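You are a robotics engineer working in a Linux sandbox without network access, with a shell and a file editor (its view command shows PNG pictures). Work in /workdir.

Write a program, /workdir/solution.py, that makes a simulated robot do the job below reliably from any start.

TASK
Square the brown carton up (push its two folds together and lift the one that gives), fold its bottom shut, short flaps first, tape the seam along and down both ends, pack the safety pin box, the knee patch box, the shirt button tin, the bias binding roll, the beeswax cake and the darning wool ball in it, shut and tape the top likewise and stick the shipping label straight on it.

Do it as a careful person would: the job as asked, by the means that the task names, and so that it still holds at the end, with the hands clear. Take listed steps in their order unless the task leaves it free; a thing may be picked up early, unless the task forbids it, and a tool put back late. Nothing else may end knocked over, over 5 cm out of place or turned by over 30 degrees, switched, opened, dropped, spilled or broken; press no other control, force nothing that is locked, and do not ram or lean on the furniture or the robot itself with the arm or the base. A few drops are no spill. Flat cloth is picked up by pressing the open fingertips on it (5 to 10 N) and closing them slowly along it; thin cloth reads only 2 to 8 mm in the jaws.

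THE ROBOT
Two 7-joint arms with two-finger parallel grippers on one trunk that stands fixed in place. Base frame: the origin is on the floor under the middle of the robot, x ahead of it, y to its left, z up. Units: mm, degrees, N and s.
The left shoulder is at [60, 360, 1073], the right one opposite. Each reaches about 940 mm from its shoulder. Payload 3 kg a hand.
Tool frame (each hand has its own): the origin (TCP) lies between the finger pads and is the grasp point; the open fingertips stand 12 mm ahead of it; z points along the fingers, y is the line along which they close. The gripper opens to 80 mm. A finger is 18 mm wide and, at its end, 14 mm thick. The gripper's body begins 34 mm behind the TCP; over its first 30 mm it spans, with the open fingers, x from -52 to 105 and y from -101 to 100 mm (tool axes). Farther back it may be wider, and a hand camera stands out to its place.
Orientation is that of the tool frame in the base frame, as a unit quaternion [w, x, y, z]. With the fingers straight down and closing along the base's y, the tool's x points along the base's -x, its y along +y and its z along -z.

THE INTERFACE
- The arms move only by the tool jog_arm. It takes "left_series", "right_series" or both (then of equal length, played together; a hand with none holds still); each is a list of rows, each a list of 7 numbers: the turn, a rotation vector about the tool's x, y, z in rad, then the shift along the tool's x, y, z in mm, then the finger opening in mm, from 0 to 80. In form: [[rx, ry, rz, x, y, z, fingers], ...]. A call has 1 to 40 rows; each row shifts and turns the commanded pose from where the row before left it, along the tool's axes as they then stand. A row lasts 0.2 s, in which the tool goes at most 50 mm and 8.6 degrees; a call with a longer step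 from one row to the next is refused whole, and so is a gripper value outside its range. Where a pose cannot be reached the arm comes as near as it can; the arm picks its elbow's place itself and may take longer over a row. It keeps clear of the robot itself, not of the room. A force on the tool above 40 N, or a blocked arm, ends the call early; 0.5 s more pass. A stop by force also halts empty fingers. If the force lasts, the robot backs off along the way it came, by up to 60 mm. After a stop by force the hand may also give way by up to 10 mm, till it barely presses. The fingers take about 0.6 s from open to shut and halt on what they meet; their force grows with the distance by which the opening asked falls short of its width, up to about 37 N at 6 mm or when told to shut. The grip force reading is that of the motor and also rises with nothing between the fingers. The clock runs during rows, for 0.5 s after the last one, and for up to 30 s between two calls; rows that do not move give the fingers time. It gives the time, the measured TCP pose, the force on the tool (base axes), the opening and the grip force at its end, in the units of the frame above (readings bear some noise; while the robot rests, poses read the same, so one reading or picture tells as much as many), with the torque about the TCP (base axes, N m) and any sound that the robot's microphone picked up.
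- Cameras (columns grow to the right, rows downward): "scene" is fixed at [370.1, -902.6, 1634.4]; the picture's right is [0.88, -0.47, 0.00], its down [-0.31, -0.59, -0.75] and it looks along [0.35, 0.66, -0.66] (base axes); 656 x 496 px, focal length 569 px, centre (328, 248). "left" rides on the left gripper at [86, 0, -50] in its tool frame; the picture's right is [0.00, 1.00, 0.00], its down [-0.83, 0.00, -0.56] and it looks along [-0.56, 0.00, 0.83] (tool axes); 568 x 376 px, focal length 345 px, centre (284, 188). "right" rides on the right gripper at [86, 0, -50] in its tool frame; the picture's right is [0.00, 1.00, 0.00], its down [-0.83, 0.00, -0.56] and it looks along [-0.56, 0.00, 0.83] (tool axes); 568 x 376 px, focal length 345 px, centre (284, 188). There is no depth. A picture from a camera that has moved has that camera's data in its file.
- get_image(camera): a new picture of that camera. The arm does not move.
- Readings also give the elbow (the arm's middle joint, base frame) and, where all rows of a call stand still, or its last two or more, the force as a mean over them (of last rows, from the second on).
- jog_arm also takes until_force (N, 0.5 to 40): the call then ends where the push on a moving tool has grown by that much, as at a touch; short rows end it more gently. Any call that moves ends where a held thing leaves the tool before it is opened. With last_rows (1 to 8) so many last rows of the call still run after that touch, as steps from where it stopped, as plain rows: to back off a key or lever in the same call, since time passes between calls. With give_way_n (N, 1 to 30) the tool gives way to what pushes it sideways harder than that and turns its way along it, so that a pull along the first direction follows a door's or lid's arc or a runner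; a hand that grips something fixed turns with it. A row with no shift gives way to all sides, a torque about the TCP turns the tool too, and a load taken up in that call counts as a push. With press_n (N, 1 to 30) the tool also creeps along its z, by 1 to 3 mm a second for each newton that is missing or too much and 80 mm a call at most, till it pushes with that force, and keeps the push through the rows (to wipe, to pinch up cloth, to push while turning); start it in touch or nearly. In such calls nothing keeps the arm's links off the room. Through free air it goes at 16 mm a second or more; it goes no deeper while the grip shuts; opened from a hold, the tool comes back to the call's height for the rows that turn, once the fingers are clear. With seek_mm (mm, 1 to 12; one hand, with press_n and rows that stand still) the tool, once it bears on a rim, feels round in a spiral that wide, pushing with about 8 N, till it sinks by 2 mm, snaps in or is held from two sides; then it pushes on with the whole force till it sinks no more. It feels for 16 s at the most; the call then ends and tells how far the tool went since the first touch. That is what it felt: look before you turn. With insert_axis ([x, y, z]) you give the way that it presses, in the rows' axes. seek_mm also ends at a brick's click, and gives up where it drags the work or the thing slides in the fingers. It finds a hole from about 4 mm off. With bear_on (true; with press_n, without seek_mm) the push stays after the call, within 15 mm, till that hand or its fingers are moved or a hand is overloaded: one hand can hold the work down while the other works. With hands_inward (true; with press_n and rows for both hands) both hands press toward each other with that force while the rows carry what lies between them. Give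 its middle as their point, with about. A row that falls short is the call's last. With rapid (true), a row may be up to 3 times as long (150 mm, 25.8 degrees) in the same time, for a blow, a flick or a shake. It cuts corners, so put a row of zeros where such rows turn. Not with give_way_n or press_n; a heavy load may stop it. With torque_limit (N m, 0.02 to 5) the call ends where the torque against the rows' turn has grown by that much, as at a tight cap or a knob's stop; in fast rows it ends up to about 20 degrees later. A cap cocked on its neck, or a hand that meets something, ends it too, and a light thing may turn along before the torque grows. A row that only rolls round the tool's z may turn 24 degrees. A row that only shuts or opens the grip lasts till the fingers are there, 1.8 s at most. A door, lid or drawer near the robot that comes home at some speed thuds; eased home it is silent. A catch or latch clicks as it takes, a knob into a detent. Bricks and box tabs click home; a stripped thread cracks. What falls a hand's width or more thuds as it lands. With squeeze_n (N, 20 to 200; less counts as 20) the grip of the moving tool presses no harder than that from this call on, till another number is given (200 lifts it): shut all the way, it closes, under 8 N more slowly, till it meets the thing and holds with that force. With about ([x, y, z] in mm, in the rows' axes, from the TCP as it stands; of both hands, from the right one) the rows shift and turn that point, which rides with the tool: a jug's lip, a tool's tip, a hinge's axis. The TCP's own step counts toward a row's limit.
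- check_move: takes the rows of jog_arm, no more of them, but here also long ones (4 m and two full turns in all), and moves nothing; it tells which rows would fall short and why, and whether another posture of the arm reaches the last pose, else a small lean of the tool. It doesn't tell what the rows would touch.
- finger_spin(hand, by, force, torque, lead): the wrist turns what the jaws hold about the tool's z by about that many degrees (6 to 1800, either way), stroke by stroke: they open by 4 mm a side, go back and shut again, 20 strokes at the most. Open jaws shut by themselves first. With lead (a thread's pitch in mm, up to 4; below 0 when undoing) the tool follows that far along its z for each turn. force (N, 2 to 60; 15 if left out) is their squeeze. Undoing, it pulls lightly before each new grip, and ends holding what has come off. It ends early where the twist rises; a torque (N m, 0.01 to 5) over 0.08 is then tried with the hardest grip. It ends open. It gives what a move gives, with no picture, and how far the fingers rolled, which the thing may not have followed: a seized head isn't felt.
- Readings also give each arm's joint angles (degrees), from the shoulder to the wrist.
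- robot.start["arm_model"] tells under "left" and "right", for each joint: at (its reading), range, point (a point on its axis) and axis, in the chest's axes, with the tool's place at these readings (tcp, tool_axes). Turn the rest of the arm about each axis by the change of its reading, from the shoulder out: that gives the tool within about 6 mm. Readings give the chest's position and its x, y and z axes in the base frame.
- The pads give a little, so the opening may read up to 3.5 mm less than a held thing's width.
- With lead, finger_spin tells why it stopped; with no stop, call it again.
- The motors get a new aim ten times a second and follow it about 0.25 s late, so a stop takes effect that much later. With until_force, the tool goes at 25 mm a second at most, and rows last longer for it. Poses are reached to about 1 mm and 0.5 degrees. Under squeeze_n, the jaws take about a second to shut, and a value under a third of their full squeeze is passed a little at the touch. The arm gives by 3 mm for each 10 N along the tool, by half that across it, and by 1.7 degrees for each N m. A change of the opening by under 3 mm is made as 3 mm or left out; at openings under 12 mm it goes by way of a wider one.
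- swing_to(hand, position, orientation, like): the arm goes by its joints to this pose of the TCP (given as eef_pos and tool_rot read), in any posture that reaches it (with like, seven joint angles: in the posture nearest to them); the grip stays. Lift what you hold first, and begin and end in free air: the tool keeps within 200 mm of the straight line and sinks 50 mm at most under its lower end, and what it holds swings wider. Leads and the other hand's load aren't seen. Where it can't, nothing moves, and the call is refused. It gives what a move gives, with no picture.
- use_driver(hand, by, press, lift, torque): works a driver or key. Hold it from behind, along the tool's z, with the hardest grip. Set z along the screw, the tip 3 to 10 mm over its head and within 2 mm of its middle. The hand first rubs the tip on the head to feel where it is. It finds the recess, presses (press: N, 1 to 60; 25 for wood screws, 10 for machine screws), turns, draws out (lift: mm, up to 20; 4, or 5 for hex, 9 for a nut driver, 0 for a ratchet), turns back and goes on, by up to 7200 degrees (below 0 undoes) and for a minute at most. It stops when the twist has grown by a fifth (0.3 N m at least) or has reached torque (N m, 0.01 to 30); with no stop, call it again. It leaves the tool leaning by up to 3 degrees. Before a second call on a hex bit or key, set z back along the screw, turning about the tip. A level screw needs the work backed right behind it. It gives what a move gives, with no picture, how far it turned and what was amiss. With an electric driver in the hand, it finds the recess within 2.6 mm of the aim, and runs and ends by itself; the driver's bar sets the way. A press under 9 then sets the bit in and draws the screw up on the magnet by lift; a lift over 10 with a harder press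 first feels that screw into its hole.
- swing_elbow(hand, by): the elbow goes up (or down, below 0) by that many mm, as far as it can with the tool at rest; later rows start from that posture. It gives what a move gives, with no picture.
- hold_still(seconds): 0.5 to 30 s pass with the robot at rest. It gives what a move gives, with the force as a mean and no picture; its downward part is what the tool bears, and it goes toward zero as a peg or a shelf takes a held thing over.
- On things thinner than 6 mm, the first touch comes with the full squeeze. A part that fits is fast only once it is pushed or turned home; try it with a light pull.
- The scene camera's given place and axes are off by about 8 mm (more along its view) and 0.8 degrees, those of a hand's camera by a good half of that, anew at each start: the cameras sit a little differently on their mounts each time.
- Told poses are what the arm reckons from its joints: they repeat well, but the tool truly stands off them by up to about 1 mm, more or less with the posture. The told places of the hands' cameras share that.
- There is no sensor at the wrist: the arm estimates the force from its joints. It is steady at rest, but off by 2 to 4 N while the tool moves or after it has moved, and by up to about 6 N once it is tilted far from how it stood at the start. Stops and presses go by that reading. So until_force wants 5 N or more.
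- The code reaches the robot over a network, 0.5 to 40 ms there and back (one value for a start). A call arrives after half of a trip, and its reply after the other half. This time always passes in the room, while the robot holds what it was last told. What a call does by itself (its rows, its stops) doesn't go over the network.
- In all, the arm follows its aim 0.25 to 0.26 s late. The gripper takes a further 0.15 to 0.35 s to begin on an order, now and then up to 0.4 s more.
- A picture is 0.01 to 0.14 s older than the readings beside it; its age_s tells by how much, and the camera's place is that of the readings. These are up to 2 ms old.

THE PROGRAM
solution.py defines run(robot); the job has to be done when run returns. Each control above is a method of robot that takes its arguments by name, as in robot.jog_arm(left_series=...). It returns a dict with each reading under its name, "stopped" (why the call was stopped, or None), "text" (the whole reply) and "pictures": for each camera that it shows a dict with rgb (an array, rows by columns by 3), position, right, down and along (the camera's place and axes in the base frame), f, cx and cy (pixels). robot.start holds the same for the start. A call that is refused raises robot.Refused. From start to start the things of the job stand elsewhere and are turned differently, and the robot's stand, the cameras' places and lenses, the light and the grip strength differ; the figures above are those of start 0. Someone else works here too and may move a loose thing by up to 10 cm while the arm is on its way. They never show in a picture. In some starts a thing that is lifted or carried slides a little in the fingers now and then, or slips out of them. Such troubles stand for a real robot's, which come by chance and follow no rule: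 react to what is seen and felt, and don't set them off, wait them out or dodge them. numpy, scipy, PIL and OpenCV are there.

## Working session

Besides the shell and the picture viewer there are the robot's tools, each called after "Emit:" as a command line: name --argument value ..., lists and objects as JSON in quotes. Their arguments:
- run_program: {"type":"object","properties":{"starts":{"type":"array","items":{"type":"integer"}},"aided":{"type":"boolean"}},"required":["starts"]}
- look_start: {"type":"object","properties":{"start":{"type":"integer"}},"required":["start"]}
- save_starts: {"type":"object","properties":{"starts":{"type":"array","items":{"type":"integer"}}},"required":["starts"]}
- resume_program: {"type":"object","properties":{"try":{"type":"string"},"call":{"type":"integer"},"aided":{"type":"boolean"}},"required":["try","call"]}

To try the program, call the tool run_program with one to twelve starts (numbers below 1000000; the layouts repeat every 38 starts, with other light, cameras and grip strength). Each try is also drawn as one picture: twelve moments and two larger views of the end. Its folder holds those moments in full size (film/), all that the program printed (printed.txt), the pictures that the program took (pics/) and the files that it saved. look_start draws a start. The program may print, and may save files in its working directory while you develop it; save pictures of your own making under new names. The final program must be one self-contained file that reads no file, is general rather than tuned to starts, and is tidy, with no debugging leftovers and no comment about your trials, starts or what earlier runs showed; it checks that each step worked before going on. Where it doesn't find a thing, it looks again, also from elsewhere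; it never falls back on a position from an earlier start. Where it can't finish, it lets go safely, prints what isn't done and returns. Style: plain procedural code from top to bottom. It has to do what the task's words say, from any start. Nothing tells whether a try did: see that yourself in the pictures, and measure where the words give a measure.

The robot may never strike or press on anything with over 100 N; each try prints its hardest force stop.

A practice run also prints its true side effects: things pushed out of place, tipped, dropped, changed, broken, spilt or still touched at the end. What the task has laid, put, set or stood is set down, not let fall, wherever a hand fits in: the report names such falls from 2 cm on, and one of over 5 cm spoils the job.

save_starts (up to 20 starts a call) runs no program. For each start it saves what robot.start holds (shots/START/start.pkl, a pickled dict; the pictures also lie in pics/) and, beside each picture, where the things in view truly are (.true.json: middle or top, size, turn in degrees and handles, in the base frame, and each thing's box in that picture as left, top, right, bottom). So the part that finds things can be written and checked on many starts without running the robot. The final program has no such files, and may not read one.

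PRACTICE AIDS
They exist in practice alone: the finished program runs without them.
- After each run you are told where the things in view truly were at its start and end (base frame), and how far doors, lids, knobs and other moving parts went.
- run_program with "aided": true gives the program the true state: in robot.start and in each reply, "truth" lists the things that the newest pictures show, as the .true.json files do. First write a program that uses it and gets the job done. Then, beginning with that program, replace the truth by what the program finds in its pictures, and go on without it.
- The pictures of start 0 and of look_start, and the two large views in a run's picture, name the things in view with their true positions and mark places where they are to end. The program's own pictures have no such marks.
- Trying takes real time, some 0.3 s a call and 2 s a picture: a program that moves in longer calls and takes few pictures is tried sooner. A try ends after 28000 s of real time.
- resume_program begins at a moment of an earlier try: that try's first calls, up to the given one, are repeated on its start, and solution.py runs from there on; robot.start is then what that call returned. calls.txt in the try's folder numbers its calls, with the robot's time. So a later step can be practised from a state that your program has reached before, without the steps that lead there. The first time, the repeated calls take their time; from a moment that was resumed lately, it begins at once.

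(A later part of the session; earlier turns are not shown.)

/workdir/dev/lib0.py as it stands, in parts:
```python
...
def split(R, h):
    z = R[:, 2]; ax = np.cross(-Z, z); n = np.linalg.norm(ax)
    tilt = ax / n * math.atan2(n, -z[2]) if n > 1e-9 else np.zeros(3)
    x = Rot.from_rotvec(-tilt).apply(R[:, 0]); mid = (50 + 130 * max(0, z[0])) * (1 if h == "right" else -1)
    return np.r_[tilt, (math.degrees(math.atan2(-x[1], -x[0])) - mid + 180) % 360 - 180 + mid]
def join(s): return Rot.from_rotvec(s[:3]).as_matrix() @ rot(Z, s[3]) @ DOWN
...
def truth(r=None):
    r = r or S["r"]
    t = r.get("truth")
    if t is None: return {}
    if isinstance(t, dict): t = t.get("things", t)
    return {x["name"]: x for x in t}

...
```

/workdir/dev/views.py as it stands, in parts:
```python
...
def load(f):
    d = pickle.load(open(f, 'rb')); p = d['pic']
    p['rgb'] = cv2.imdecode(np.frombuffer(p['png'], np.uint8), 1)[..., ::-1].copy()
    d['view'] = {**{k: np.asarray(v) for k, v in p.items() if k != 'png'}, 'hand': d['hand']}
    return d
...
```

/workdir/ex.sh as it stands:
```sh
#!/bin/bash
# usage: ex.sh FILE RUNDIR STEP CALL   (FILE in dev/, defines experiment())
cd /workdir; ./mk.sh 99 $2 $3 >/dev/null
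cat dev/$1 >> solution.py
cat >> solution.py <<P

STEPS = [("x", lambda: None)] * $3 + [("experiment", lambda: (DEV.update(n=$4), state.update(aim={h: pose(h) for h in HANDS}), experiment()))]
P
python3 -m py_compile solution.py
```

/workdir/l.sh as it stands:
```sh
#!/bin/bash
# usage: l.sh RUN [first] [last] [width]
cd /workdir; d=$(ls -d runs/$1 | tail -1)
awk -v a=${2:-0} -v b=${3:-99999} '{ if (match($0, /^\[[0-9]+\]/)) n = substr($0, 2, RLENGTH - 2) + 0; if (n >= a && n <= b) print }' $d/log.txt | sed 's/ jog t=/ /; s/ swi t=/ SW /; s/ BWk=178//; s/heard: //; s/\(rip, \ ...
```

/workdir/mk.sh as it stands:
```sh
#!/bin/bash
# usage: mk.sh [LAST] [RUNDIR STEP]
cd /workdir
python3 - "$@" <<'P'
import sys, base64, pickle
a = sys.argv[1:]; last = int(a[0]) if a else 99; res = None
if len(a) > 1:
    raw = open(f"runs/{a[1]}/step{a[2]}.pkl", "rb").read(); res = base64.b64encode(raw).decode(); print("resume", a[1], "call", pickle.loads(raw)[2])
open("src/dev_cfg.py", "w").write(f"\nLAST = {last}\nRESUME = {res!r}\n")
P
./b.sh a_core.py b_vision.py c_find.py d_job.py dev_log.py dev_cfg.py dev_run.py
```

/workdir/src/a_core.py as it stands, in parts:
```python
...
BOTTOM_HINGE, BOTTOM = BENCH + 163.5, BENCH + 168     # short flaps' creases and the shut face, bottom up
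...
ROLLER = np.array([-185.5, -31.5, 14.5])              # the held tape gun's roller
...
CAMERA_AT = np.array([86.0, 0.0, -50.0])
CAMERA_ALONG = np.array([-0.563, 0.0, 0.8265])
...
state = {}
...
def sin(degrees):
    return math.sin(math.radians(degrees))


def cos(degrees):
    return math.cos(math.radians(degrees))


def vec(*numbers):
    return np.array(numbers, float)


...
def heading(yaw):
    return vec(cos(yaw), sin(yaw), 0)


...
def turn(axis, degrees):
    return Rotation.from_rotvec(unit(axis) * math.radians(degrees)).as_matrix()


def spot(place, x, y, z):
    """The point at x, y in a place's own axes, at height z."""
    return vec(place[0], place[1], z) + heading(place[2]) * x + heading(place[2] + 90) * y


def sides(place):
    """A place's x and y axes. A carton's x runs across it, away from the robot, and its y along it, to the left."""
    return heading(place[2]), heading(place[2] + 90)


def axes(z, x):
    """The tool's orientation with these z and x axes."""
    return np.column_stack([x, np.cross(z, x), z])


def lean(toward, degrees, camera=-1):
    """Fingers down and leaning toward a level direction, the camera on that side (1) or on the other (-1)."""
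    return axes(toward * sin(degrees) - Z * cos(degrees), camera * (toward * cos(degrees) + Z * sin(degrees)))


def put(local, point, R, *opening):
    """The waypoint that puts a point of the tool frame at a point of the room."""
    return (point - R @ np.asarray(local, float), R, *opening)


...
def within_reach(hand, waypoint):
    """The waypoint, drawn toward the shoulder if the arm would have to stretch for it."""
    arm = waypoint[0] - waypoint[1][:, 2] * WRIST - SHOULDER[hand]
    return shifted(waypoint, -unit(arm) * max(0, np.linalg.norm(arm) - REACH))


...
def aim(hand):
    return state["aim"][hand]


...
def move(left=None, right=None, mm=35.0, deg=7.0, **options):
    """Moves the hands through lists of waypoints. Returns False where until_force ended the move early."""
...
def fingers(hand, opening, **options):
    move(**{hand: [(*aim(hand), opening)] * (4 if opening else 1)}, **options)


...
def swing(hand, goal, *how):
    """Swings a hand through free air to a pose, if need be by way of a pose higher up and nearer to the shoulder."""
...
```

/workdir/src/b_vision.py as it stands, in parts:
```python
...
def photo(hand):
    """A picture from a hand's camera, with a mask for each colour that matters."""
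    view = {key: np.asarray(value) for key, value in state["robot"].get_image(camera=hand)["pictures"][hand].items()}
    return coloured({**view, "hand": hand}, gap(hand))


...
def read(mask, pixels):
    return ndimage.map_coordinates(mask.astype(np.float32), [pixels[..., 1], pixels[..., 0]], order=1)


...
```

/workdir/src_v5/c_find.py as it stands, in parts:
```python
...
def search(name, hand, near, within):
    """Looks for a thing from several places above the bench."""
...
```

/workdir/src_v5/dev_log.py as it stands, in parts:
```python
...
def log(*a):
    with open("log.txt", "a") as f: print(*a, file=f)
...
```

```bash
cd /workdir && grep -n "left the tool" runs/111_start154/log.txt | cut -c1-220; ./l.sh 111_start154 325 400 200; cat dev/views.py
```

```text
140:[112] take_gun:1161 jog t=221 |l 583,60,1067.4 F=-1.7,-1.9,7.5 g=35.5 |r 515,-385,1015.3 F=-0.1,-1.6,0.5 g=0.0 <stopped in row 3 (right hand): the held thing left the tool>
420:[360] run_tape:1203 jog t=756 |l 587,63,991.9 F=-2.1,-1.7,7.8 g=35.8 |r 596,-158,1122.5 F=-0.5,-2.1,-0.9 g=0.0 <stopped in row 28 (right hand): the held thing left the tool>
[325] pinch:901 665 |l 544,-141,1035.5 F=-1.0,-0.3,2.3 g=3.4
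[326] drag_round:1081 669 |l 522,-2,1035.9 F=-2.7,-0.6,0.0 g=3.4
[327] face:340 SW 672 |r 618,-216,1204.1 F=-0.4,-3.0,-0.2 g=40.3 q=7,2,4,98,10,80,-86
[328] views_of_carton:725 photo right
[329] face:340 SW 674 |r 467,-168,1203.4 F=-0.5,-1.7,-1.1 g=40.3 q=23,-26,1,128,5,69,-28
[330] views_of_carton:725 photo right
   fit open [600.  -10.    4.8] -> [599.5 -10.3   5.1] shear 89.9 share 0.90 [  1. -47. -11. -46.]
[331] fold_top:1549 SW 677 |r 618,-209,1129.9 F=0.0,-0.8,0.1 g=40.3 q=8,3,-3,110,37,72,-104
[332] fold_top:1550 678 |r 618,-209,994.7 F=-0.4,-1.9,0.7 g=60.3
[333] fold_shut:1025 685 |r 608,-106,993.7 F=0.3,0.3,11.1 g=60.5
[334] fold_shut:1027 687 |l 522,-1,1035.5 F=-0.5,-1.7,1.1 g=30.4 |r 608,-106,992.9 F=0.4,0.3,10.2 g=60.5
[335] fold_shut:1031 691 |l 628,134,1000.6 F=-2.6,-0.2,1.3 g=79.9 |r 608,-105,991.8 F=0.5,0.9,8.7 g=60.3
[336] fold_shut:1032 700 |l 642,-1,1006.8 F=-1.3,2.4,5.1 g=79.9 |r 609,-106,991.4 F=1.1,-0.1,6.8 g=60.3
[337] fold_shut:1032 701 |l 643,-5,990.2 F=-1.1,2.8,6.7 g=79.9
[338] fold_shut:1034 703 |l 643,-5,989.7 F=-2.4,2.7,6.3 g=79.9 |r 614,-168,1020.3 F=-0.1,-0.8,-1.0 g=60.3
[339] fold_shut:1035 706 |l 643,-5,989.5 F=-2.6,2.2,6.2 g=79.9 |r 524,-114,1031.9 F=0.0,-1.0,-0.2 g=50.2
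[340] pinch:901 707 |l 643,-6,989.4 F=-2.0,2.4,6.6 g=79.9 |r 524,-114,1032.0 F=0.0,-0.8,-0.2 g=3.4
[341] fold_shut:1037 712 |r 580,-109,1005.7 F=0.3,-2.6,-0.4 g=3.4
[342] fold_shut:1038 714 |l 625,42,1077.1 F=-2.0,-1.0,1.0 g=79.9
[343] fold_shut:1039 717 |l 664,-6,1044.0 F=-0.6,-1.4,1.9 g=79.9
[344] fold_shut:1040 724 |l 587,63,1024.0 F=1.2,0.3,3.0 g=52.4
[345] fold_shut:1041 726 |r 580,-109,1005.9 F=-0.1,-1.2,-0.7 g=14.4
[346] fold_shut:1042 729 |r 577,-313,1142.0 F=0.3,-1.4,-0.2 g=79.9
[347] hold_seam:999 731 |l 587,62,990.6 F=-1.4,-0.5,10.5 g=35.3
[348] bear_down:985 732 |l 587,62,989.9 F=1.1,-1.9,11.1 g=35.3
[349] bear_down:985 733 |l 587,62,989.6 F=-1.4,-0.3,13.1 g=35.3
==== 13 taping the top call 349 cpu 47 [599.5 -10.3   5.1]
[350] face:340 SW 735 |l 587,62,989.6 F=-1.4,-0.9,13.1 g=35.5 |r 618,-216,1203.6 F=-1.2,-2.6,-0.6 g=79.9 q=4,2,8,98,10,80,-85
[351] views_of_carton:725 photo right
[352] face:340 SW 738 |l 587,62,989.6 F=-1.2,0.0,12.7 g=35.5 |r 467,-169,1203.5 F=-0.2,-2.3,-0.3 g=79.9 q=23,-26,0,128,5,69,-28
[353] views_of_carton:725 photo right
   fit shut [599.5 -10.3   5.1] -> [593.6 -11.4   6.8] shear 89.8 share 0.89 [88. 88. 89. 88.]
[354] take_gun:1147 SW 741 |l 587,62,989.6 F=0.7,-1.8,13.2 g=35.5 |r 515,-385,1113.9 F=-1.6,-2.1,-0.4 g=79.9 q=14,-18,-15,131,-5,66,2
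[355] has_moved:611 photo right
   find tape gun [ 561.  -368.4   -1. ] true None
[356] take_gun:1156 744 |l 587,62,989.6 F=1.1,-1.7,13.1 g=35.5 |r 515,-385,974.0 F=-0.5,-1.6,-1.0 g=40.0
[357] take_gun:1157 746 |l 587,62,989.6 F=0.9,-1.9,13.3 g=35.5 |r 515,-386,923.4 F=0.3,-1.3,0.6 g=40.0
[358] take_gun:1158 747 |l 587,62,989.6 F=0.8,-1.8,13.1 g=35.5 |r 515,-386,923.4 F=-2.2,-0.4,4.9 g=22.0
[359] take_gun:1161 749 |l 587,62,989.6 F=0.7,-1.2,13.0 g=35.5 |r 515,-386,1054.3 F=0.2,-1.2,-4.2 g=22.0
[360] run_tape:1203 756 |l 587,63,991.9 F=-2.1,-1.7,7.8 g=35.8 |r 596,-158,1122.5 F=-0.5,-2.1,-0.9 g=0.0 <stopped in row 28 (right hand): the held thing left the tool>
[361] clear_of_seam:1265 757 |l 587,63,991.9 F=-1.7,-1.5,7.6 g=36.0 |r 597,-158,1124.7 F=-1.7,-1.9,-1.2 g=49.5
[362] park:323 SW 761 |l 587,63,992.0 F=-1.8,-2.0,8.0 g=36.0 |r 420,-430,1230.2 F=-0.7,-1.5,-0.2 g=49.5 q=-10,-34,-1,128,-0,86,-11
[363] hold_seam:999 763 |l 585,62,989.4 F=-2.2,0.9,13.1 g=35.6
[364] face:340 SW 768 |l 585,62,989.4 F=-2.2,1.1,13.0 g=35.6 |r 719,-279,1270.4 F=-2.0,-1.9,-1.0 g=49.5 q=6,0,2,101,-6,45,-169
[365] look_down:596 photo right
[366] face:340 SW 770 |l 585,62,989.3 F=-1.3,1.4,12.5 g=35.6 |r 519,-280,1270.3 F=0.1,-1.9,-0.6 g=49.5 q=13,-35,-1,135,-10,47,-163
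[367] look_down:596 photo right
   find tape gun None true None
   find standing tape gun None true None
[368] face:340 SW 774 |l 585,62,989.3 F=-2.5,0.7,12.8 g=35.6 |r 719,-280,1270.5 F=-1.7,-2.8,-0.4 g=49.5 q=6,0,2,101,-6,45,-169
[369] look_down:596 photo right
[370] face:340 SW 776 |l 585,62,989.3 F=-2.2,1.5,12.8 g=35.6 |r 518,-280,1270.5 F=-0.5,-2.4,-0.1 g=49.5 q=13,-35,-1,135,-10,47,-164
[371] look_down:596 photo right
   find tape gun None true None
   find standing tape gun None true None
[372] face:340 SW 780 |l 585,62,989.3 F=-3.1,1.4,13.1 g=35.6 |r 719,-388,1270.9 F=-0.4,-2.2,-0.2 g=49.5 q=2,-1,-5,102,2,44,-184
[373] look_down:596 photo right
[374] face:340 SW 782 |l 585,62,989.3 F=-2.7,1.3,13.0 g=35.6 |r 519,-388,1270.6 F=-1.3,-2.5,-1.5 g=49.5 q=-1,-36,-3,136,0,46,-183
[375] look_down:596 photo right
   find tape gun None true None
   find standing tape gun [ 678.  -402.3   90.4] true None
[376] tip_gun_over:1241 SW 787 |l 585,62,989.3 F=-2.1,0.9,12.5 g=35.6 |r 613,-413,1121.7 F=-0.6,-1.4,-0.3 g=49.5 q=-4,-0,-1,112,0,69,-96
[377] tip_gun_over:1242 789 |l 585,62,989.3 F=-2.2,1.1,12.5 g=35.6 |r 613,-413,976.9 F=-1.0,-0.5,-0.4 g=0.0
[378] tip_gun_over:1243 792 |l 585,62,989.3 F=-2.1,0.9,12.5 g=35.6 |r 713,-412,981.9 F=-0.9,-1.4,-1.2 g=0.0
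[379] tip_gun_over:1244 794 |l 585,62,989.3 F=-1.2,0.5,11.5 g=35.6 |r 698,-412,1122.5 F=-0.5,-1.4,-0.4 g=50.2
[380] face:340 SW 796 |l 585,62,989.3 F=-1.6,0.6,12.1 g=35.6 |r 719,-280,1270.3 F=-0.5,-2.2,-0.9 g=50.2 q=-2,0,9,102,-6,45,-169
[381] look_down:596 photo right
[382] face:340 SW 798 |l 585,62,989.3 F=-2.1,1.3,12.4 g=35.6 |r 519,-280,1270.9 F=-0.7,-1.5,-0.7 g=50.2 q=13,-35,-1,135,-10,47,-163
[383] look_down:596 photo right
   find tape gun None true None
   find standing tape gun None true None
TROUBLE the tape gun was not found where it fell ['do:1584', 'tape_top:1555', 'tape_seam:1298']
import pickle, glob, sys, cv2, numpy as np
def load(f):
    d = pickle.load(open(f, 'rb')); p = d['pic']
    p['rgb'] = cv2.imdecode(np.frombuffer(p['png'], np.uint8), 1)[..., ::-1].copy()
    d['view'] = {**{k: np.asarray(v) for k, v in p.items() if k != 'png'}, 'hand': d['hand']}
    return d
def sheet(ims, cols=3, scale=1.0, path='/tmp/m.png'):
    h, w = int(376 * scale), int(568 * scale)
    ims = [cv2.resize(i, (w, h), interpolation=cv2.INTER_AREA) for i in ims]
    ims += [np.zeros_like(ims[0])] * (-len(ims) % cols)
    cv2.imwrite(path, np.vstack([np.hstack(ims[i:i + cols]) for i in range(0, len(ims), cols)])[..., ::-1])
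if __name__ == '__main__':
    run = glob.glob(f'/workdir/runs/{sys.argv[1]}*')[0]; want = [int(v) for v in sys.argv[4:]]
    ds = [load(f) for f in sorted(glob.glob(run + '/views/*.pkl')) if not want or int(f[-7:-4]) in want]
    sheet([cv2.putText(d['view']['rgb'].copy(), str(d['n']), (5, 25), 0, .8, (255, 0, 255), 2) for d in ds], int(sys.argv[2]), float(sys.argv[3]))
```

```bash
cd /workdir && python3 dev/views.py 111_start172 2 1.3 135 137 147 149 && cp /tmp/m.png /tmp/m172.png && python3 dev/views.py 111_start154 3 1.0 365 367 373 375 381 383 && cp /tmp/m.png /tmp/m154.png; python3 - <<'P'
import pickle
for r in ('172','154','176'):
    T=pickle.load(open(f'/workdir/runs/111_start{r}/truth.pkl','rb')); print(r, T.get('teal tape gun'))
P
ls runs/111_start176/pics | tail -5; ls runs/111_start176/film
```

```text
172 None
154 None
176 None
152_scene.png
153_left.json
153_left.png
154_right.json
154_right.png
00_0s.png
01_24s.png
02_37s.png
03_61s.png
04_85s.png
05_108s.png
06_123s.png
07_150s.png
08_183s.png
09_219s.png
10_245s.png
11_259s.png
```

View /tmp/m172.png

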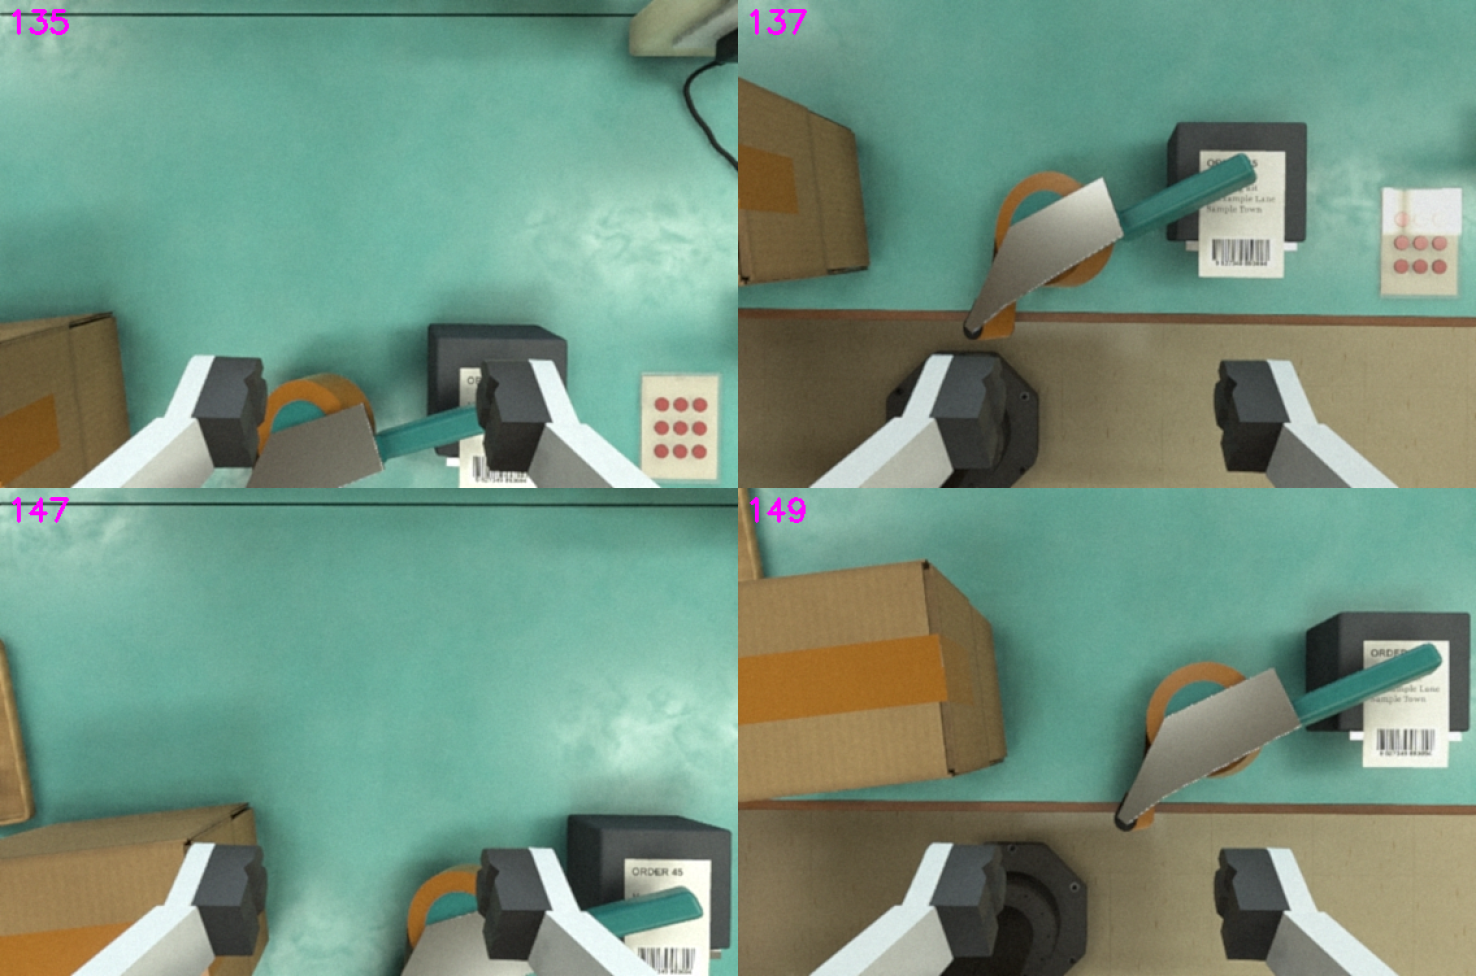

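View /tmp/m154.png

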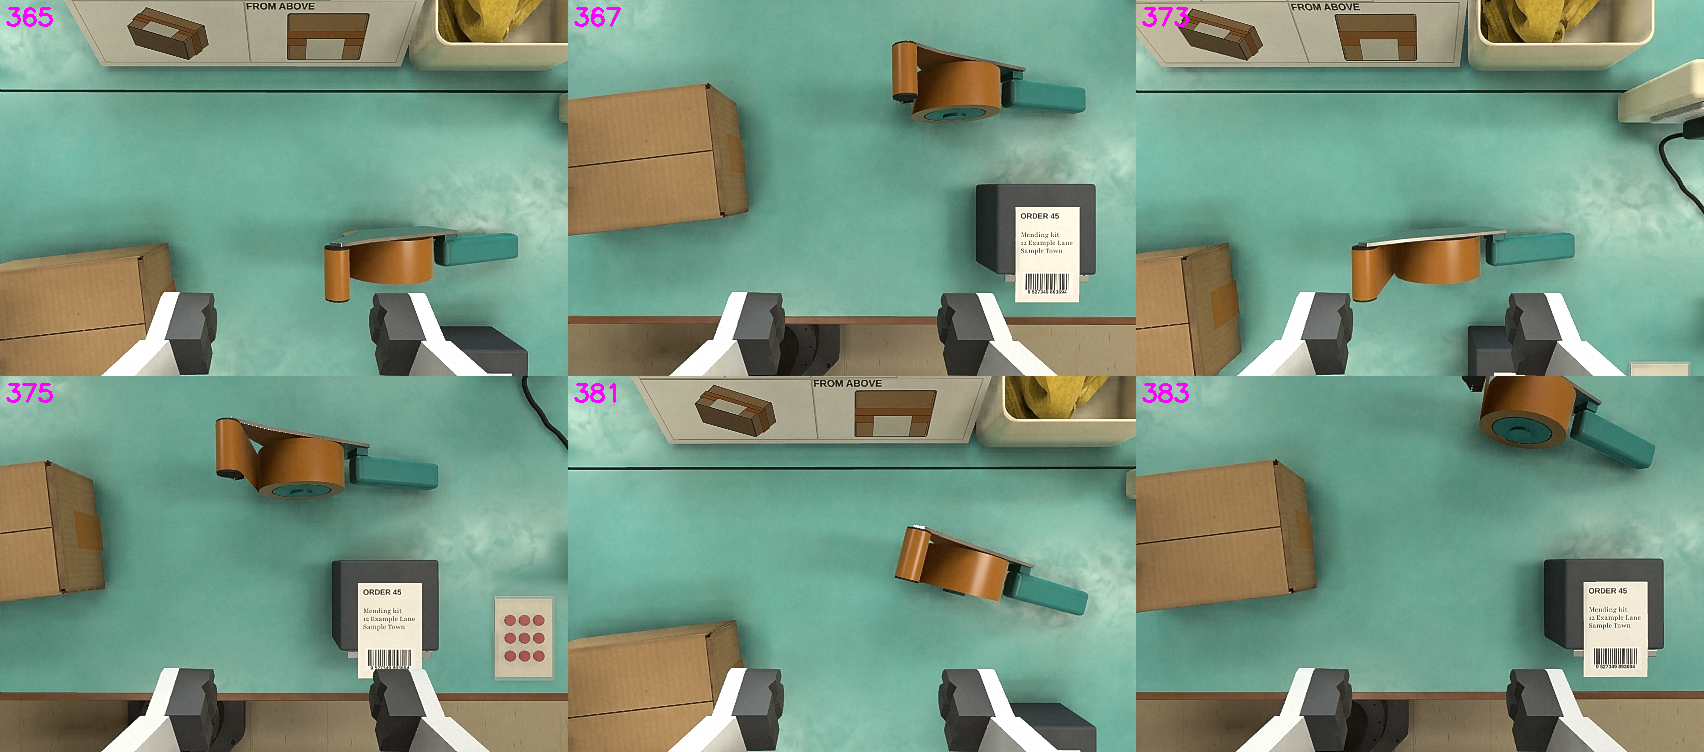

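```bash
cd /workdir && ls runs/111_start176/pics | sort -n | tail -7; python3 - <<'P'
import cv2, glob, numpy as np
d='/workdir/runs/111_start176/'
fs=sorted(glob.glob(d+'pics/*.png'))[-3:]; print(fs)
ims=[cv2.imread(f) for f in fs]+[cv2.imread(d+'film/11_259s.png'), cv2.imread(d+'film/10_245s.png')]
print([i.shape for i in ims])
ims=[cv2.resize(i,(800,600)) for i in (ims[0],ims[2],ims[3],ims[4])]
cv2.imwrite('/tmp/m.png', np.vstack([np.hstack(ims[:2]),np.hstack(ims[2:])]))
P
for d in runs/109_* runs/111_*; do grep -h -A12 "run_tape:12[0-9][0-9] .*" $d/log.txt | grep -c snap | tr '\n' ' '; done; echo; grep -h "snap" runs/109_*/log.txt runs/111_*/log.txt | awk '{print $2}' | sort | uniq -c
```

```text
113_right.png
152_scene.json
152_scene.png
153_left.json
153_left.png
154_right.json
154_right.png
['/workdir/runs/111_start176/pics/152_scene.png', '/workdir/runs/111_start176/pics/153_left.png', '/workdir/runs/111_start176/pics/154_right.png']
[(496, 656, 3), (376, 568, 3), (376, 568, 3), (400, 640, 3), (400, 640, 3)]
2 2 2 2 2 1 2 2 2 2 2 2 2 1 2 2 2 2 1 2 2 0 2 4 
      1 press:1196
     23 run_tape:1206
      1 run_tape:1215
     20 run_tape:1231
```

View /tmp/m.png

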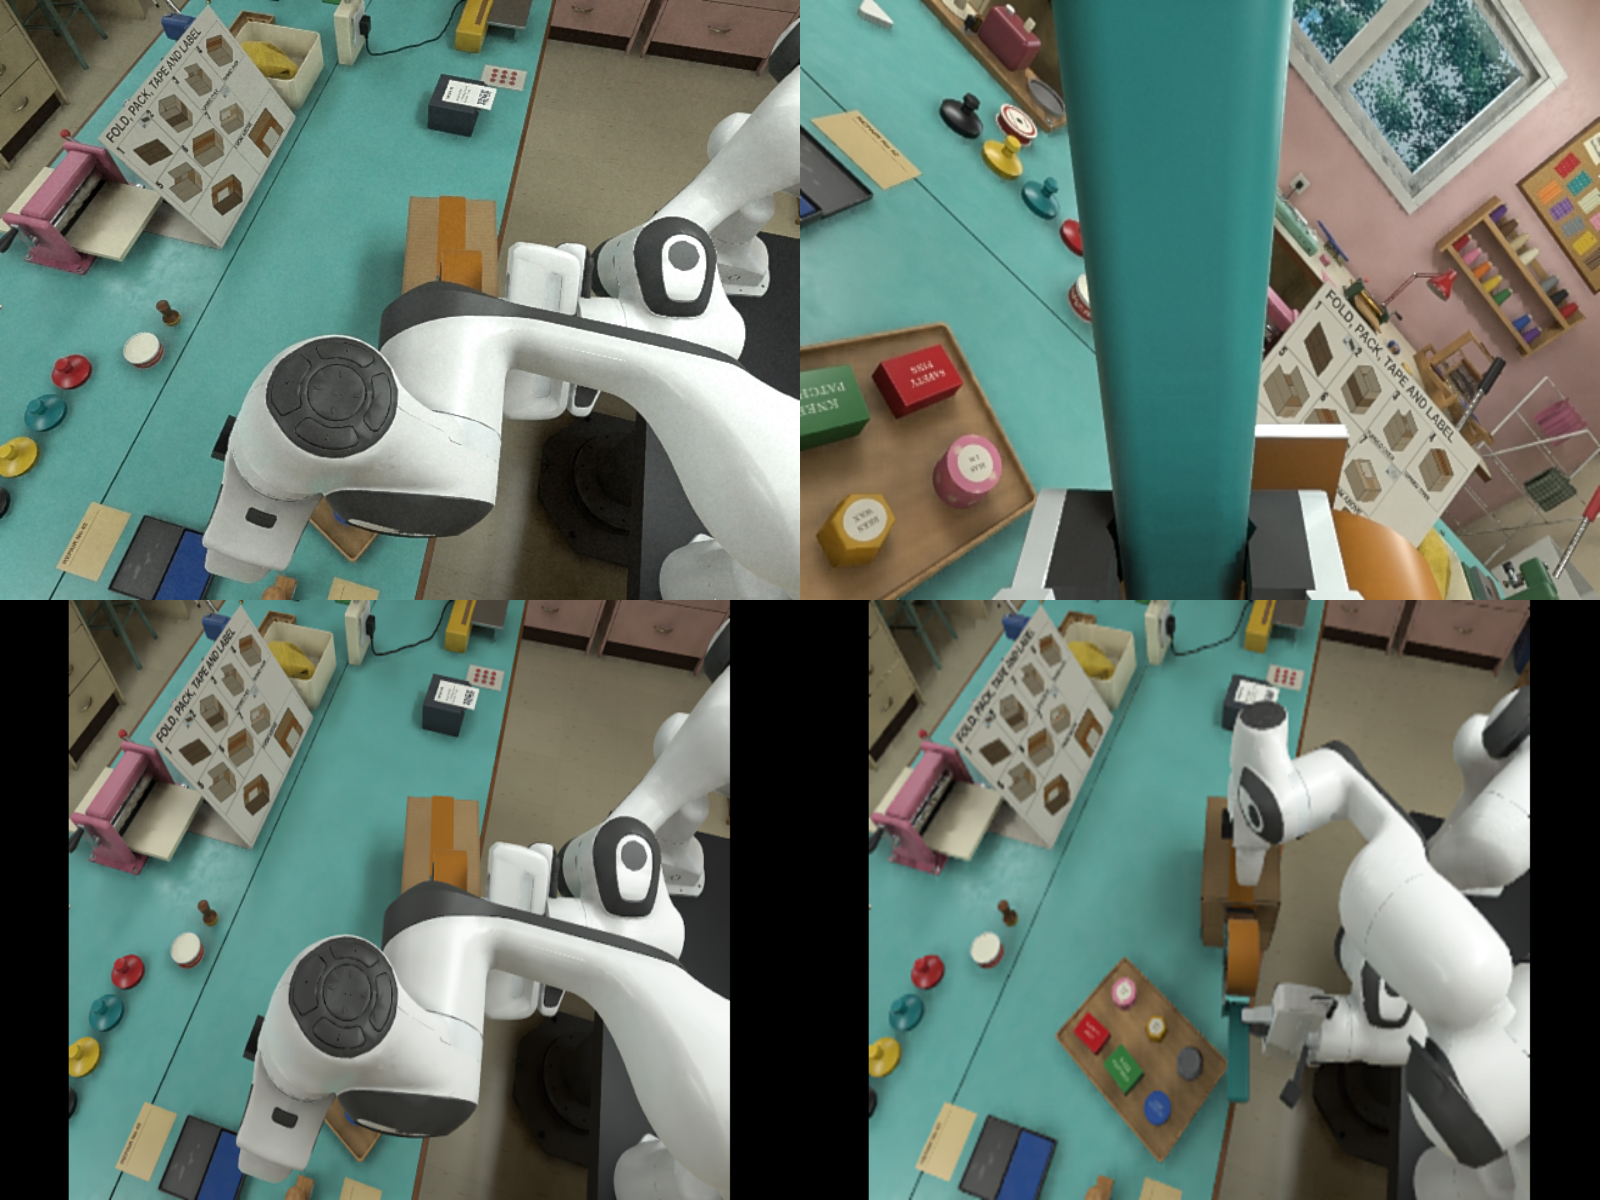

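View /workdir/runs/111_start176/film.png

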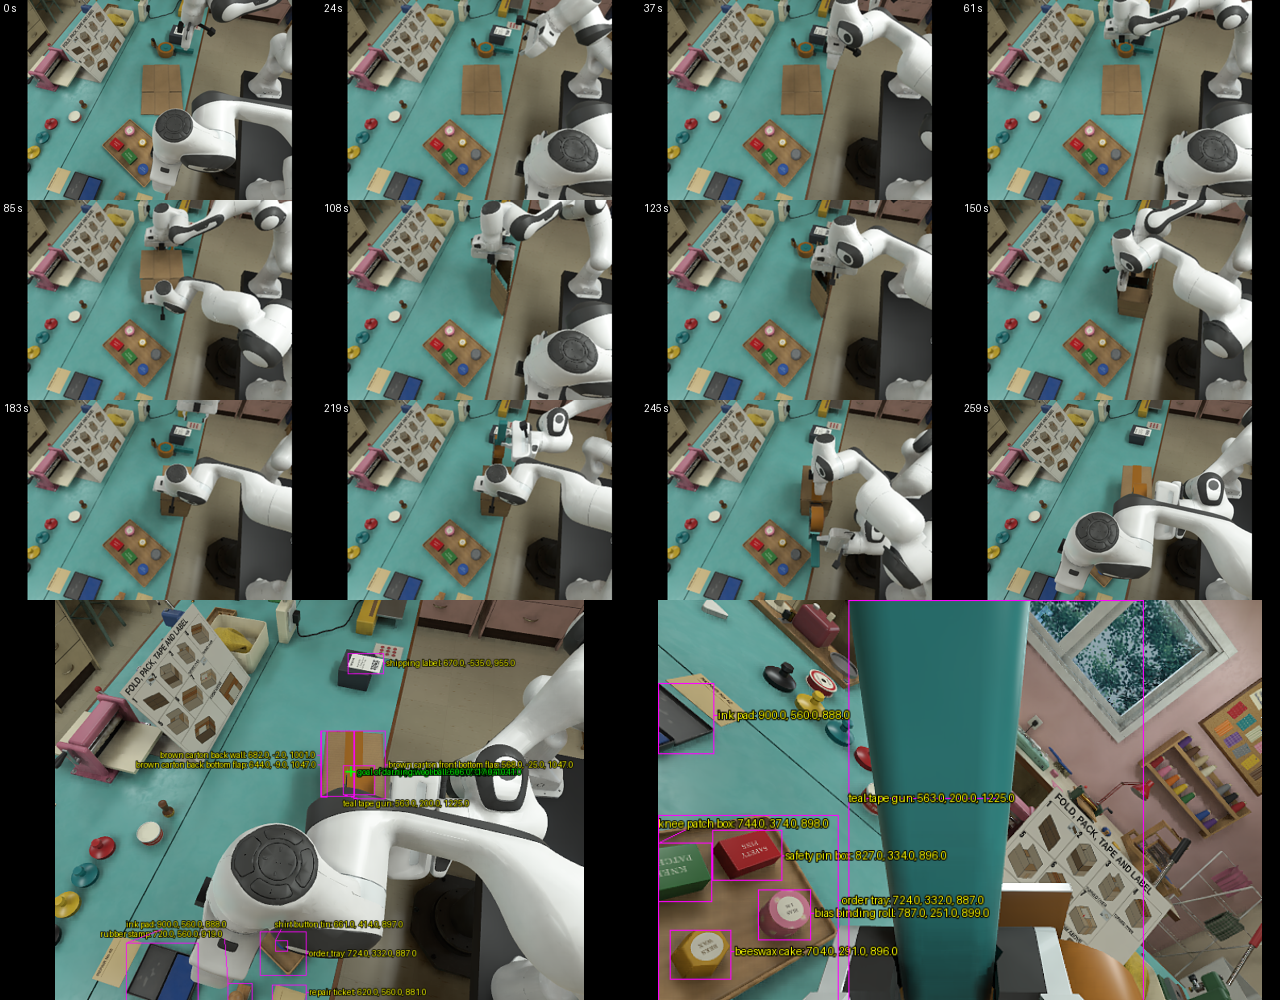

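```bash
cd /workdir && for d in runs/109_* runs/111_*; do python3 - $d <<'P'
import sys,re
L=open(sys.argv[1]+'/log.txt').read().split('\n')
off = 0
for i,l in enumerate(L):
    m=re.search(r'run_tape:(\d+) jog',l)
    if m and m.group(1) in ('1223','1198') and '|r' in l:
        out=[]
        for k in L[i+1:i+14]:
            if 'press' not in k: break
            r=re.search(r'\|r \S+,(\S+) F=\S+?,(\S+?),',k); out.append(f"{float(r.group(1)):.0f}:{r.group(2)}"+('R' if 'rip' in k else '')+('S' if 'snap' in k else ''))
        rest=[('S' if 'snap' in k else '')+('R' if 'rip' in k else '') or '-' for k in L[i+1+len(out):i+4+len(out)]]
        print(sys.argv[1][-9:], ' '.join(out), '|', re.search(r'\|r \S+ F=\S+?,(\S+?),',L[i+1+len(out)]).group(1), rest)
P
done
```

```text
_start102 1079:1.9 1092:1.7R 1092:3.0 1102:2.4R | -5.3 ['-', '-', 'S']
_start102 1004:2.7R 1016:3.8R 1016:2.5 1027:1.8R | -4.5 ['-', '-', 'S']
_start103 1080:8.2R 1080:7.0 1092:6.5R 1102:4.1R 1103:6.2 | -2.0 ['-', '-', 'S']
_start103 1005:4.7R 1006:7.6 1019:6.7R 1029:7.7R | -1.6 ['-', '-', 'S']
_start104 1076:5.9R 1088:5.9R 1099:6.7R | -1.1 ['-', '-', 'S']
_start104 1003:3.2 1003:4.1R 1015:3.1R 1016:3.9 1027:3.3R 1027:5.0 | -2.7 ['-', '-', 'S']
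_start105 1078:2.1 1078:4.6R 1078:4.9 1090:6.8R 1101:4.9R | -0.9 ['-', '-', 'S']
_start105 1002:7.5R 1014:6.1R 1026:5.4R | -1.5 ['-', '-', 'S']
_start109 1080:4.1 1093:4.8R 1103:4.2R | -2.5 ['-', '-', 'S']
_start109 1005:11.1R 1005:8.4 1018:8.1R 1028:7.1R | 0.0 ['-', '-', 'S']
_start113 1077:2.6 1076:2.1 1077:6.8R 1089:4.9 1089:5.9 1089:6.7 1100:5.8R 1100:7.0 | 0.1 ['-', '-', 'S']
_start148 1077:6.7R 1090:6.2 1100:6.8R | -0.9 ['-', '-', 'S']
_start148 1003:10.0R 1003:7.1 1016:8.0R 1026:6.6R | -0.7 ['-', '-', 'S']
9_start77 1078:0.1R 1078:2.2 1090:1.7R 1100:1.5R 1101:3.4 | -4.3 ['-', '-', 'S']
9_start77 1003:-2.3 1003:-2.5 1002:-2.7 1003:-2.8 1003:-3.7 1004:-0.6 1004:0.5R 1016:1.4R 1026:0.4R 1026:1.0 | -3.1 ['-', '-', 'S']
9_start81 1078:4.9 1078:5.8R 1090:4.9R 1090:6.8 1101:6.1R | -0.1 ['-', '-', 'S']
9_start81 1002:7.5R 1015:5.9R 1015:6.5 1025:7.2R | 0.2 ['-', '-', 'S']
9_start84 1078:5.7R 1090:5.5R 1101:5.1R | -0.9 ['-', '-', 'S']
9_start84 1004:-0.7 1003:1.4R 1003:3.1 1016:4.4R 1027:4.8R | -0.1 ['-', '-', 'S']
9_start87 1077:7.9R 1090:6.7 1090:9.1 1101:7.0R 1102:9.1 | 1.5 ['-', '-', 'S']
9_start87 1003:9.4R 1015:10.5R 1015:10.5 1015:7.6 1026:7.8R | 2.4 ['-', '-', 'S']
9_start94 1077:6.1R 1089:4.9R 1101:5.5R | -1.1 ['-', '-', 'S']
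9_start94 1006:3.2 1005:4.3 1018:5.4R 1028:3.6R | -1.5 ['-', '-', 'S']
_start152 1078:8.8R 1090:9.2R 1100:8.3R | 2.1 ['-', '-', 'S']
_start152 1004:7.2R 1017:5.0R 1017:8.0 1028:5.7R 1028:8.2 | -0.1 ['-', '-', 'S']
_start154 1077:4.4R 1090:2.6R 1090:4.9 1100:4.5R | -3.7 ['-', '-', 'S']
_start155 1076:5.8R 1077:7.2 1088:6.5R 1089:5.9 1089:9.4 1100:9.1R | 0.6 ['-', '-', 'S']
_start155 1003:9.3R 1016:6.7R 1026:8.0R | 0.8 ['-', '-', 'S']
_start158 1078:8.7R 1077:10.0 1090:8.6R 1100:10.5R | 5.0 ['-', '-', 'S']
_start158 1002:9.4R 1015:9.4 1026:7.5R 1026:9.6 | 5.8 ['-', '-', 'S']
_start161 1078:7.8R 1090:6.9R 1101:6.4R | 0.8 ['-', '-', 'S']
_start161 1004:6.1R 1016:3.9R 1016:6.9 1027:8.0R | 0.6 ['-', '-', 'S']
_start168 1078:3.2R 1091:2.5 1100:1.7R | -3.7 ['-', '-', 'S']
_start168 1004:8.4R 1004:3.8 1016:5.5R 1015:3.1 1027:2.1R | -2.0 ['-', '-', 'S']
_start172 1077:5.3R 1088:5.7R 1100:3.4R 1100:5.5 | -1.4 ['-', '-', 'S']
_start173 1076:5.2R 1076:5.3 1076:5.9 1088:4.7R 1089:6.1 1100:5.4R 1100:5.8 | -0.9 ['-', '-', 'S']
_start173 1006:9.2R 1017:7.5R 1028:7.0R | 0.0 ['-', '-', 'S']
_start174 1077:7.3R 1077:4.3 1089:4.0R 1100:5.9R | -1.2 ['-', '-', 'S']
_start174 1004:4.9R 1017:3.6 1027:3.6R | -2.3 ['-', '-', 'S']
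_start176 1077:4.2R 1091:3.8 1091:4.7 1101:6.1R | -2.4 ['-', '-', '-']
_start183 1078:3.5 1091:3.6R 1101:3.3R | -2.4 ['-', '-', 'S']
_start183 1004:5.5R 1016:7.1R 1027:6.8R | -0.5 ['-', '-', 'S']
_start189 1076:4.9 1076:5.3 1088:5.1 1088:5.0 1089:6.4 1100:6.3 | 1.4 ['-', '-', '-']
_start189 1078:6.9R 1090:5.7 1090:5.6 1090:8.4 1101:6.5R | 0.2 ['-', '-', 'S']
_start189 1003:9.2R 1014:6.6 1014:8.4 1025:6.4RS 1025:8.3 | 1.6 ['-', '-', 'S']
```

```bash
cd /workdir && cat > dev/e176.py <<'P'
def experiment():
    state["box"] = box = vec(606, -17, 11); top = BOTTOM; state["opening"].update(left=20, right=0)
    across, along = sides(box)
    p0, R0 = aim("right")
    base = p0 + R0 @ ROLLER - spot(box, 0, 166, top + 45); log("offset", base)
    def roller(a, h, pitch):
        return put(ROLLER, spot(box, 0, a, top + h) + base, axes(across, along * cos(pitch) + Z * sin(pitch)))
    fingers("left", 80)
    move(left=[put(CAMERA_AT + CAMERA_ALONG * 330, spot(box, 0, 125, top - 10), lean(heading(-130), 35, 1))]) if 0 else None
    swing("left", within_reach("left", put(CAMERA_AT + CAMERA_ALONG * 380, spot(box, 0, 125, top - 10), axes(-along * cos(25) - Z * sin(25), -across) @ turn(Y, 20))))
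    photo("left")
    move(right=[roller(166, 75, 47)], mm=8); photo("left")
    move(right=[roller(166, 75, 65)], mm=8, deg=4); photo("left")
    state["robot"].get_image(camera="scene")
P
./ex.sh e176.py 111_start176 4 123; grep -n "fit bottom" runs/111_start176/log.txt
```

```text
109:   fit bottom up [617.3 -10.    4.5] -> [606.5 -16.8  11.4] shear 89.8 share 0.96 [89. 88. 87. 87.]
```

Emit:
resume_program --try "111_start176" --call 123

```text
start 176: the program ran to its end; ended at 267 s after 8 calls; force stops 0; side effects: kit gun is still touched; picture: runs/112_start176/film.png
truly, at the start (base frame, mm): brown carton middle [680.0, 0.0, 882.0], turned -74.0 degrees; safety pin box middle [827.0, 334.0, 896.0], turned 158.0 degrees; brown carton inside top [642.0, -11.0, 958.0], turned -74.0 degrees; knee patch box middle [744.0, 374.0, 898.0], turned 150.0 degrees; shirt button tin middle [661.0, 414.0, 897.0], turned 158.0 degrees; bias binding roll middle [787.0, 251.0, 899.0], turned 150.0 degrees; beeswax cake middle [704.0, 291.0, 896.0], turned 158.0 degrees; darning wool ball middle [621.0, 331.0, 901.0], turned 150.0 degrees; shipping label middle [670.0, -535.0, 955.0], turned -91.0 degrees; brown carton back bottom flap middle [641.0, -168.0, 891.0], turned to 0.0 degrees (shut 90.0, open 0.0); brown carton back wall middle [721.0, -145.0, 891.0], turned to 178.0 degrees (shut 90.0, open 0.0); brown carton front bottom flap middle [599.0, -23.0, 882.0], turned to 0.0 degrees (shut 90.0, open 0.0); repair ticket middle [620.0, 560.0, 881.0], turned -90.0 degrees; brown carton left bottom flap middle [593.0, 11.0, 888.0], turned to 0.0 degrees (shut 90.0, open 0.0); order tray middle [724.0, 332.0, 887.0], turned 154.0 degrees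; rubber stamp middle [720.0, 560.0, 919.0], turned -90.0 degrees
truly, at the end (base frame, mm): brown carton middle [531.0, -32.0, 1001.0], turned -79.0 degrees; safety pin box middle [827.0, 334.0, 896.0], turned 158.0 degrees; brown carton inside top [606.0, -17.0, 1041.0], turned -79.0 degrees; knee patch box middle [744.0, 374.0, 898.0], turned 150.0 degrees; shirt button tin middle [661.0, 414.0, 897.0], turned 158.0 degrees; bias binding roll middle [787.0, 251.0, 899.0], turned 150.0 degrees; beeswax cake middle [704.0, 291.0, 896.0], turned 158.0 degrees; darning wool ball middle [621.0, 331.0, 901.0], turned 150.0 degrees; shipping label middle [670.0, -535.0, 955.0], turned -91.0 degrees; teal tape gun middle [572.0, 158.0, 1265.0], turned -82.0 degrees; brown carton left bottom flap middle [592.0, 55.0, 1043.0], turned to 90.0 degrees (shut 90.0, open 0.0); brown carton left wall middle [584.0, 92.0, 1001.0], turned to 90.0 degrees (shut 90.0, open 0.0); brown carton front bottom flap middle [568.0, -25.0, 1047.0], turned to 90.3 degrees (shut 90.0, open 0.0); brown carton back bottom flap middle [644.0, -9.0, 1047.0], turned to 90.3 degrees (shut 90.0, open 0.0); order tray middle [724.0, 332.0, 887.0], turned 154.0 degrees; repair ticket middle [620.0, 560.0, 881.0], turned -90.0 degrees
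truly, parts that move: brown carton back bottom flap turns from 90 (shut) to 0 (open) degrees: 0 at the start, -11 to 90.3 on the way, 90.3 at the end; brown carton back wall turns from 90 (shut) to 0 (open) degrees: 178 at the start, 89.6 to 178 on the way, 90 at the end; brown carton front bottom flap turns from 90 (shut) to 0 (open) degrees: 0 at the start, -6.7 to 90.3 on the way, 90.3 at the end; brown carton left bottom flap turns from 90 (shut) to 0 (open) degrees: 0 at the start, 0 to 90 on the way, 90 at the end; brown carton left wall turns from 90 (shut) to 0 (open) degrees: 2 at the start, 2 to 90.4 on the way, 90 at the end; brown carton back top flap turns from 90 (shut) to 0 (open) degrees: 0 at the start, -0.9 to 0.5 on the way, 0.3 at the end; brown carton front top flap turns from 90 (shut) to 0 (open) degrees: 0 at the start, 0 to 2.4 on the way, 1.7 at the end; brown carton left top flap turns from 90 (shut) to 0 (open) degrees: 0 at the start, -1.4 to 0 on the way, -1.3 at the end
ALL DONE
```

```bash
cd /workdir; cut -c1-200 runs/112_start176/log.txt; python3 dev/views.py 112_start176 2 1.4
```

```text
==== 4 experiment call 85 cpu 1 [617.3 -10.    4.5]
offset [-1.25453724  0.02208619 -0.46268994]
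[124] experiment:1708 jog t=261 |l 706,450,1252.6 F=-0.9,-0.6,-0.1 g=80.0
[125] experiment:1710 swi t=263 |l 503,360,1161.6 F=-0.2,-2.6,1.1 g=80.0 q=-22,-3,-1,120,52,107,-30
[126] experiment:1711 photo left 
[127] experiment:1712 jog t=265 |r 540,245,1279.5 F=-1.9,-0.9,-6.6 g=21.8 <heard: snap>
[128] experiment:1712 photo left
[129] experiment:1713 jog t=267 |r 550,192,1303.8 F=-1.5,0.4,-4.6 g=21.8
[130] experiment:1713 photo left
[131] experiment:1714 photo scene
```

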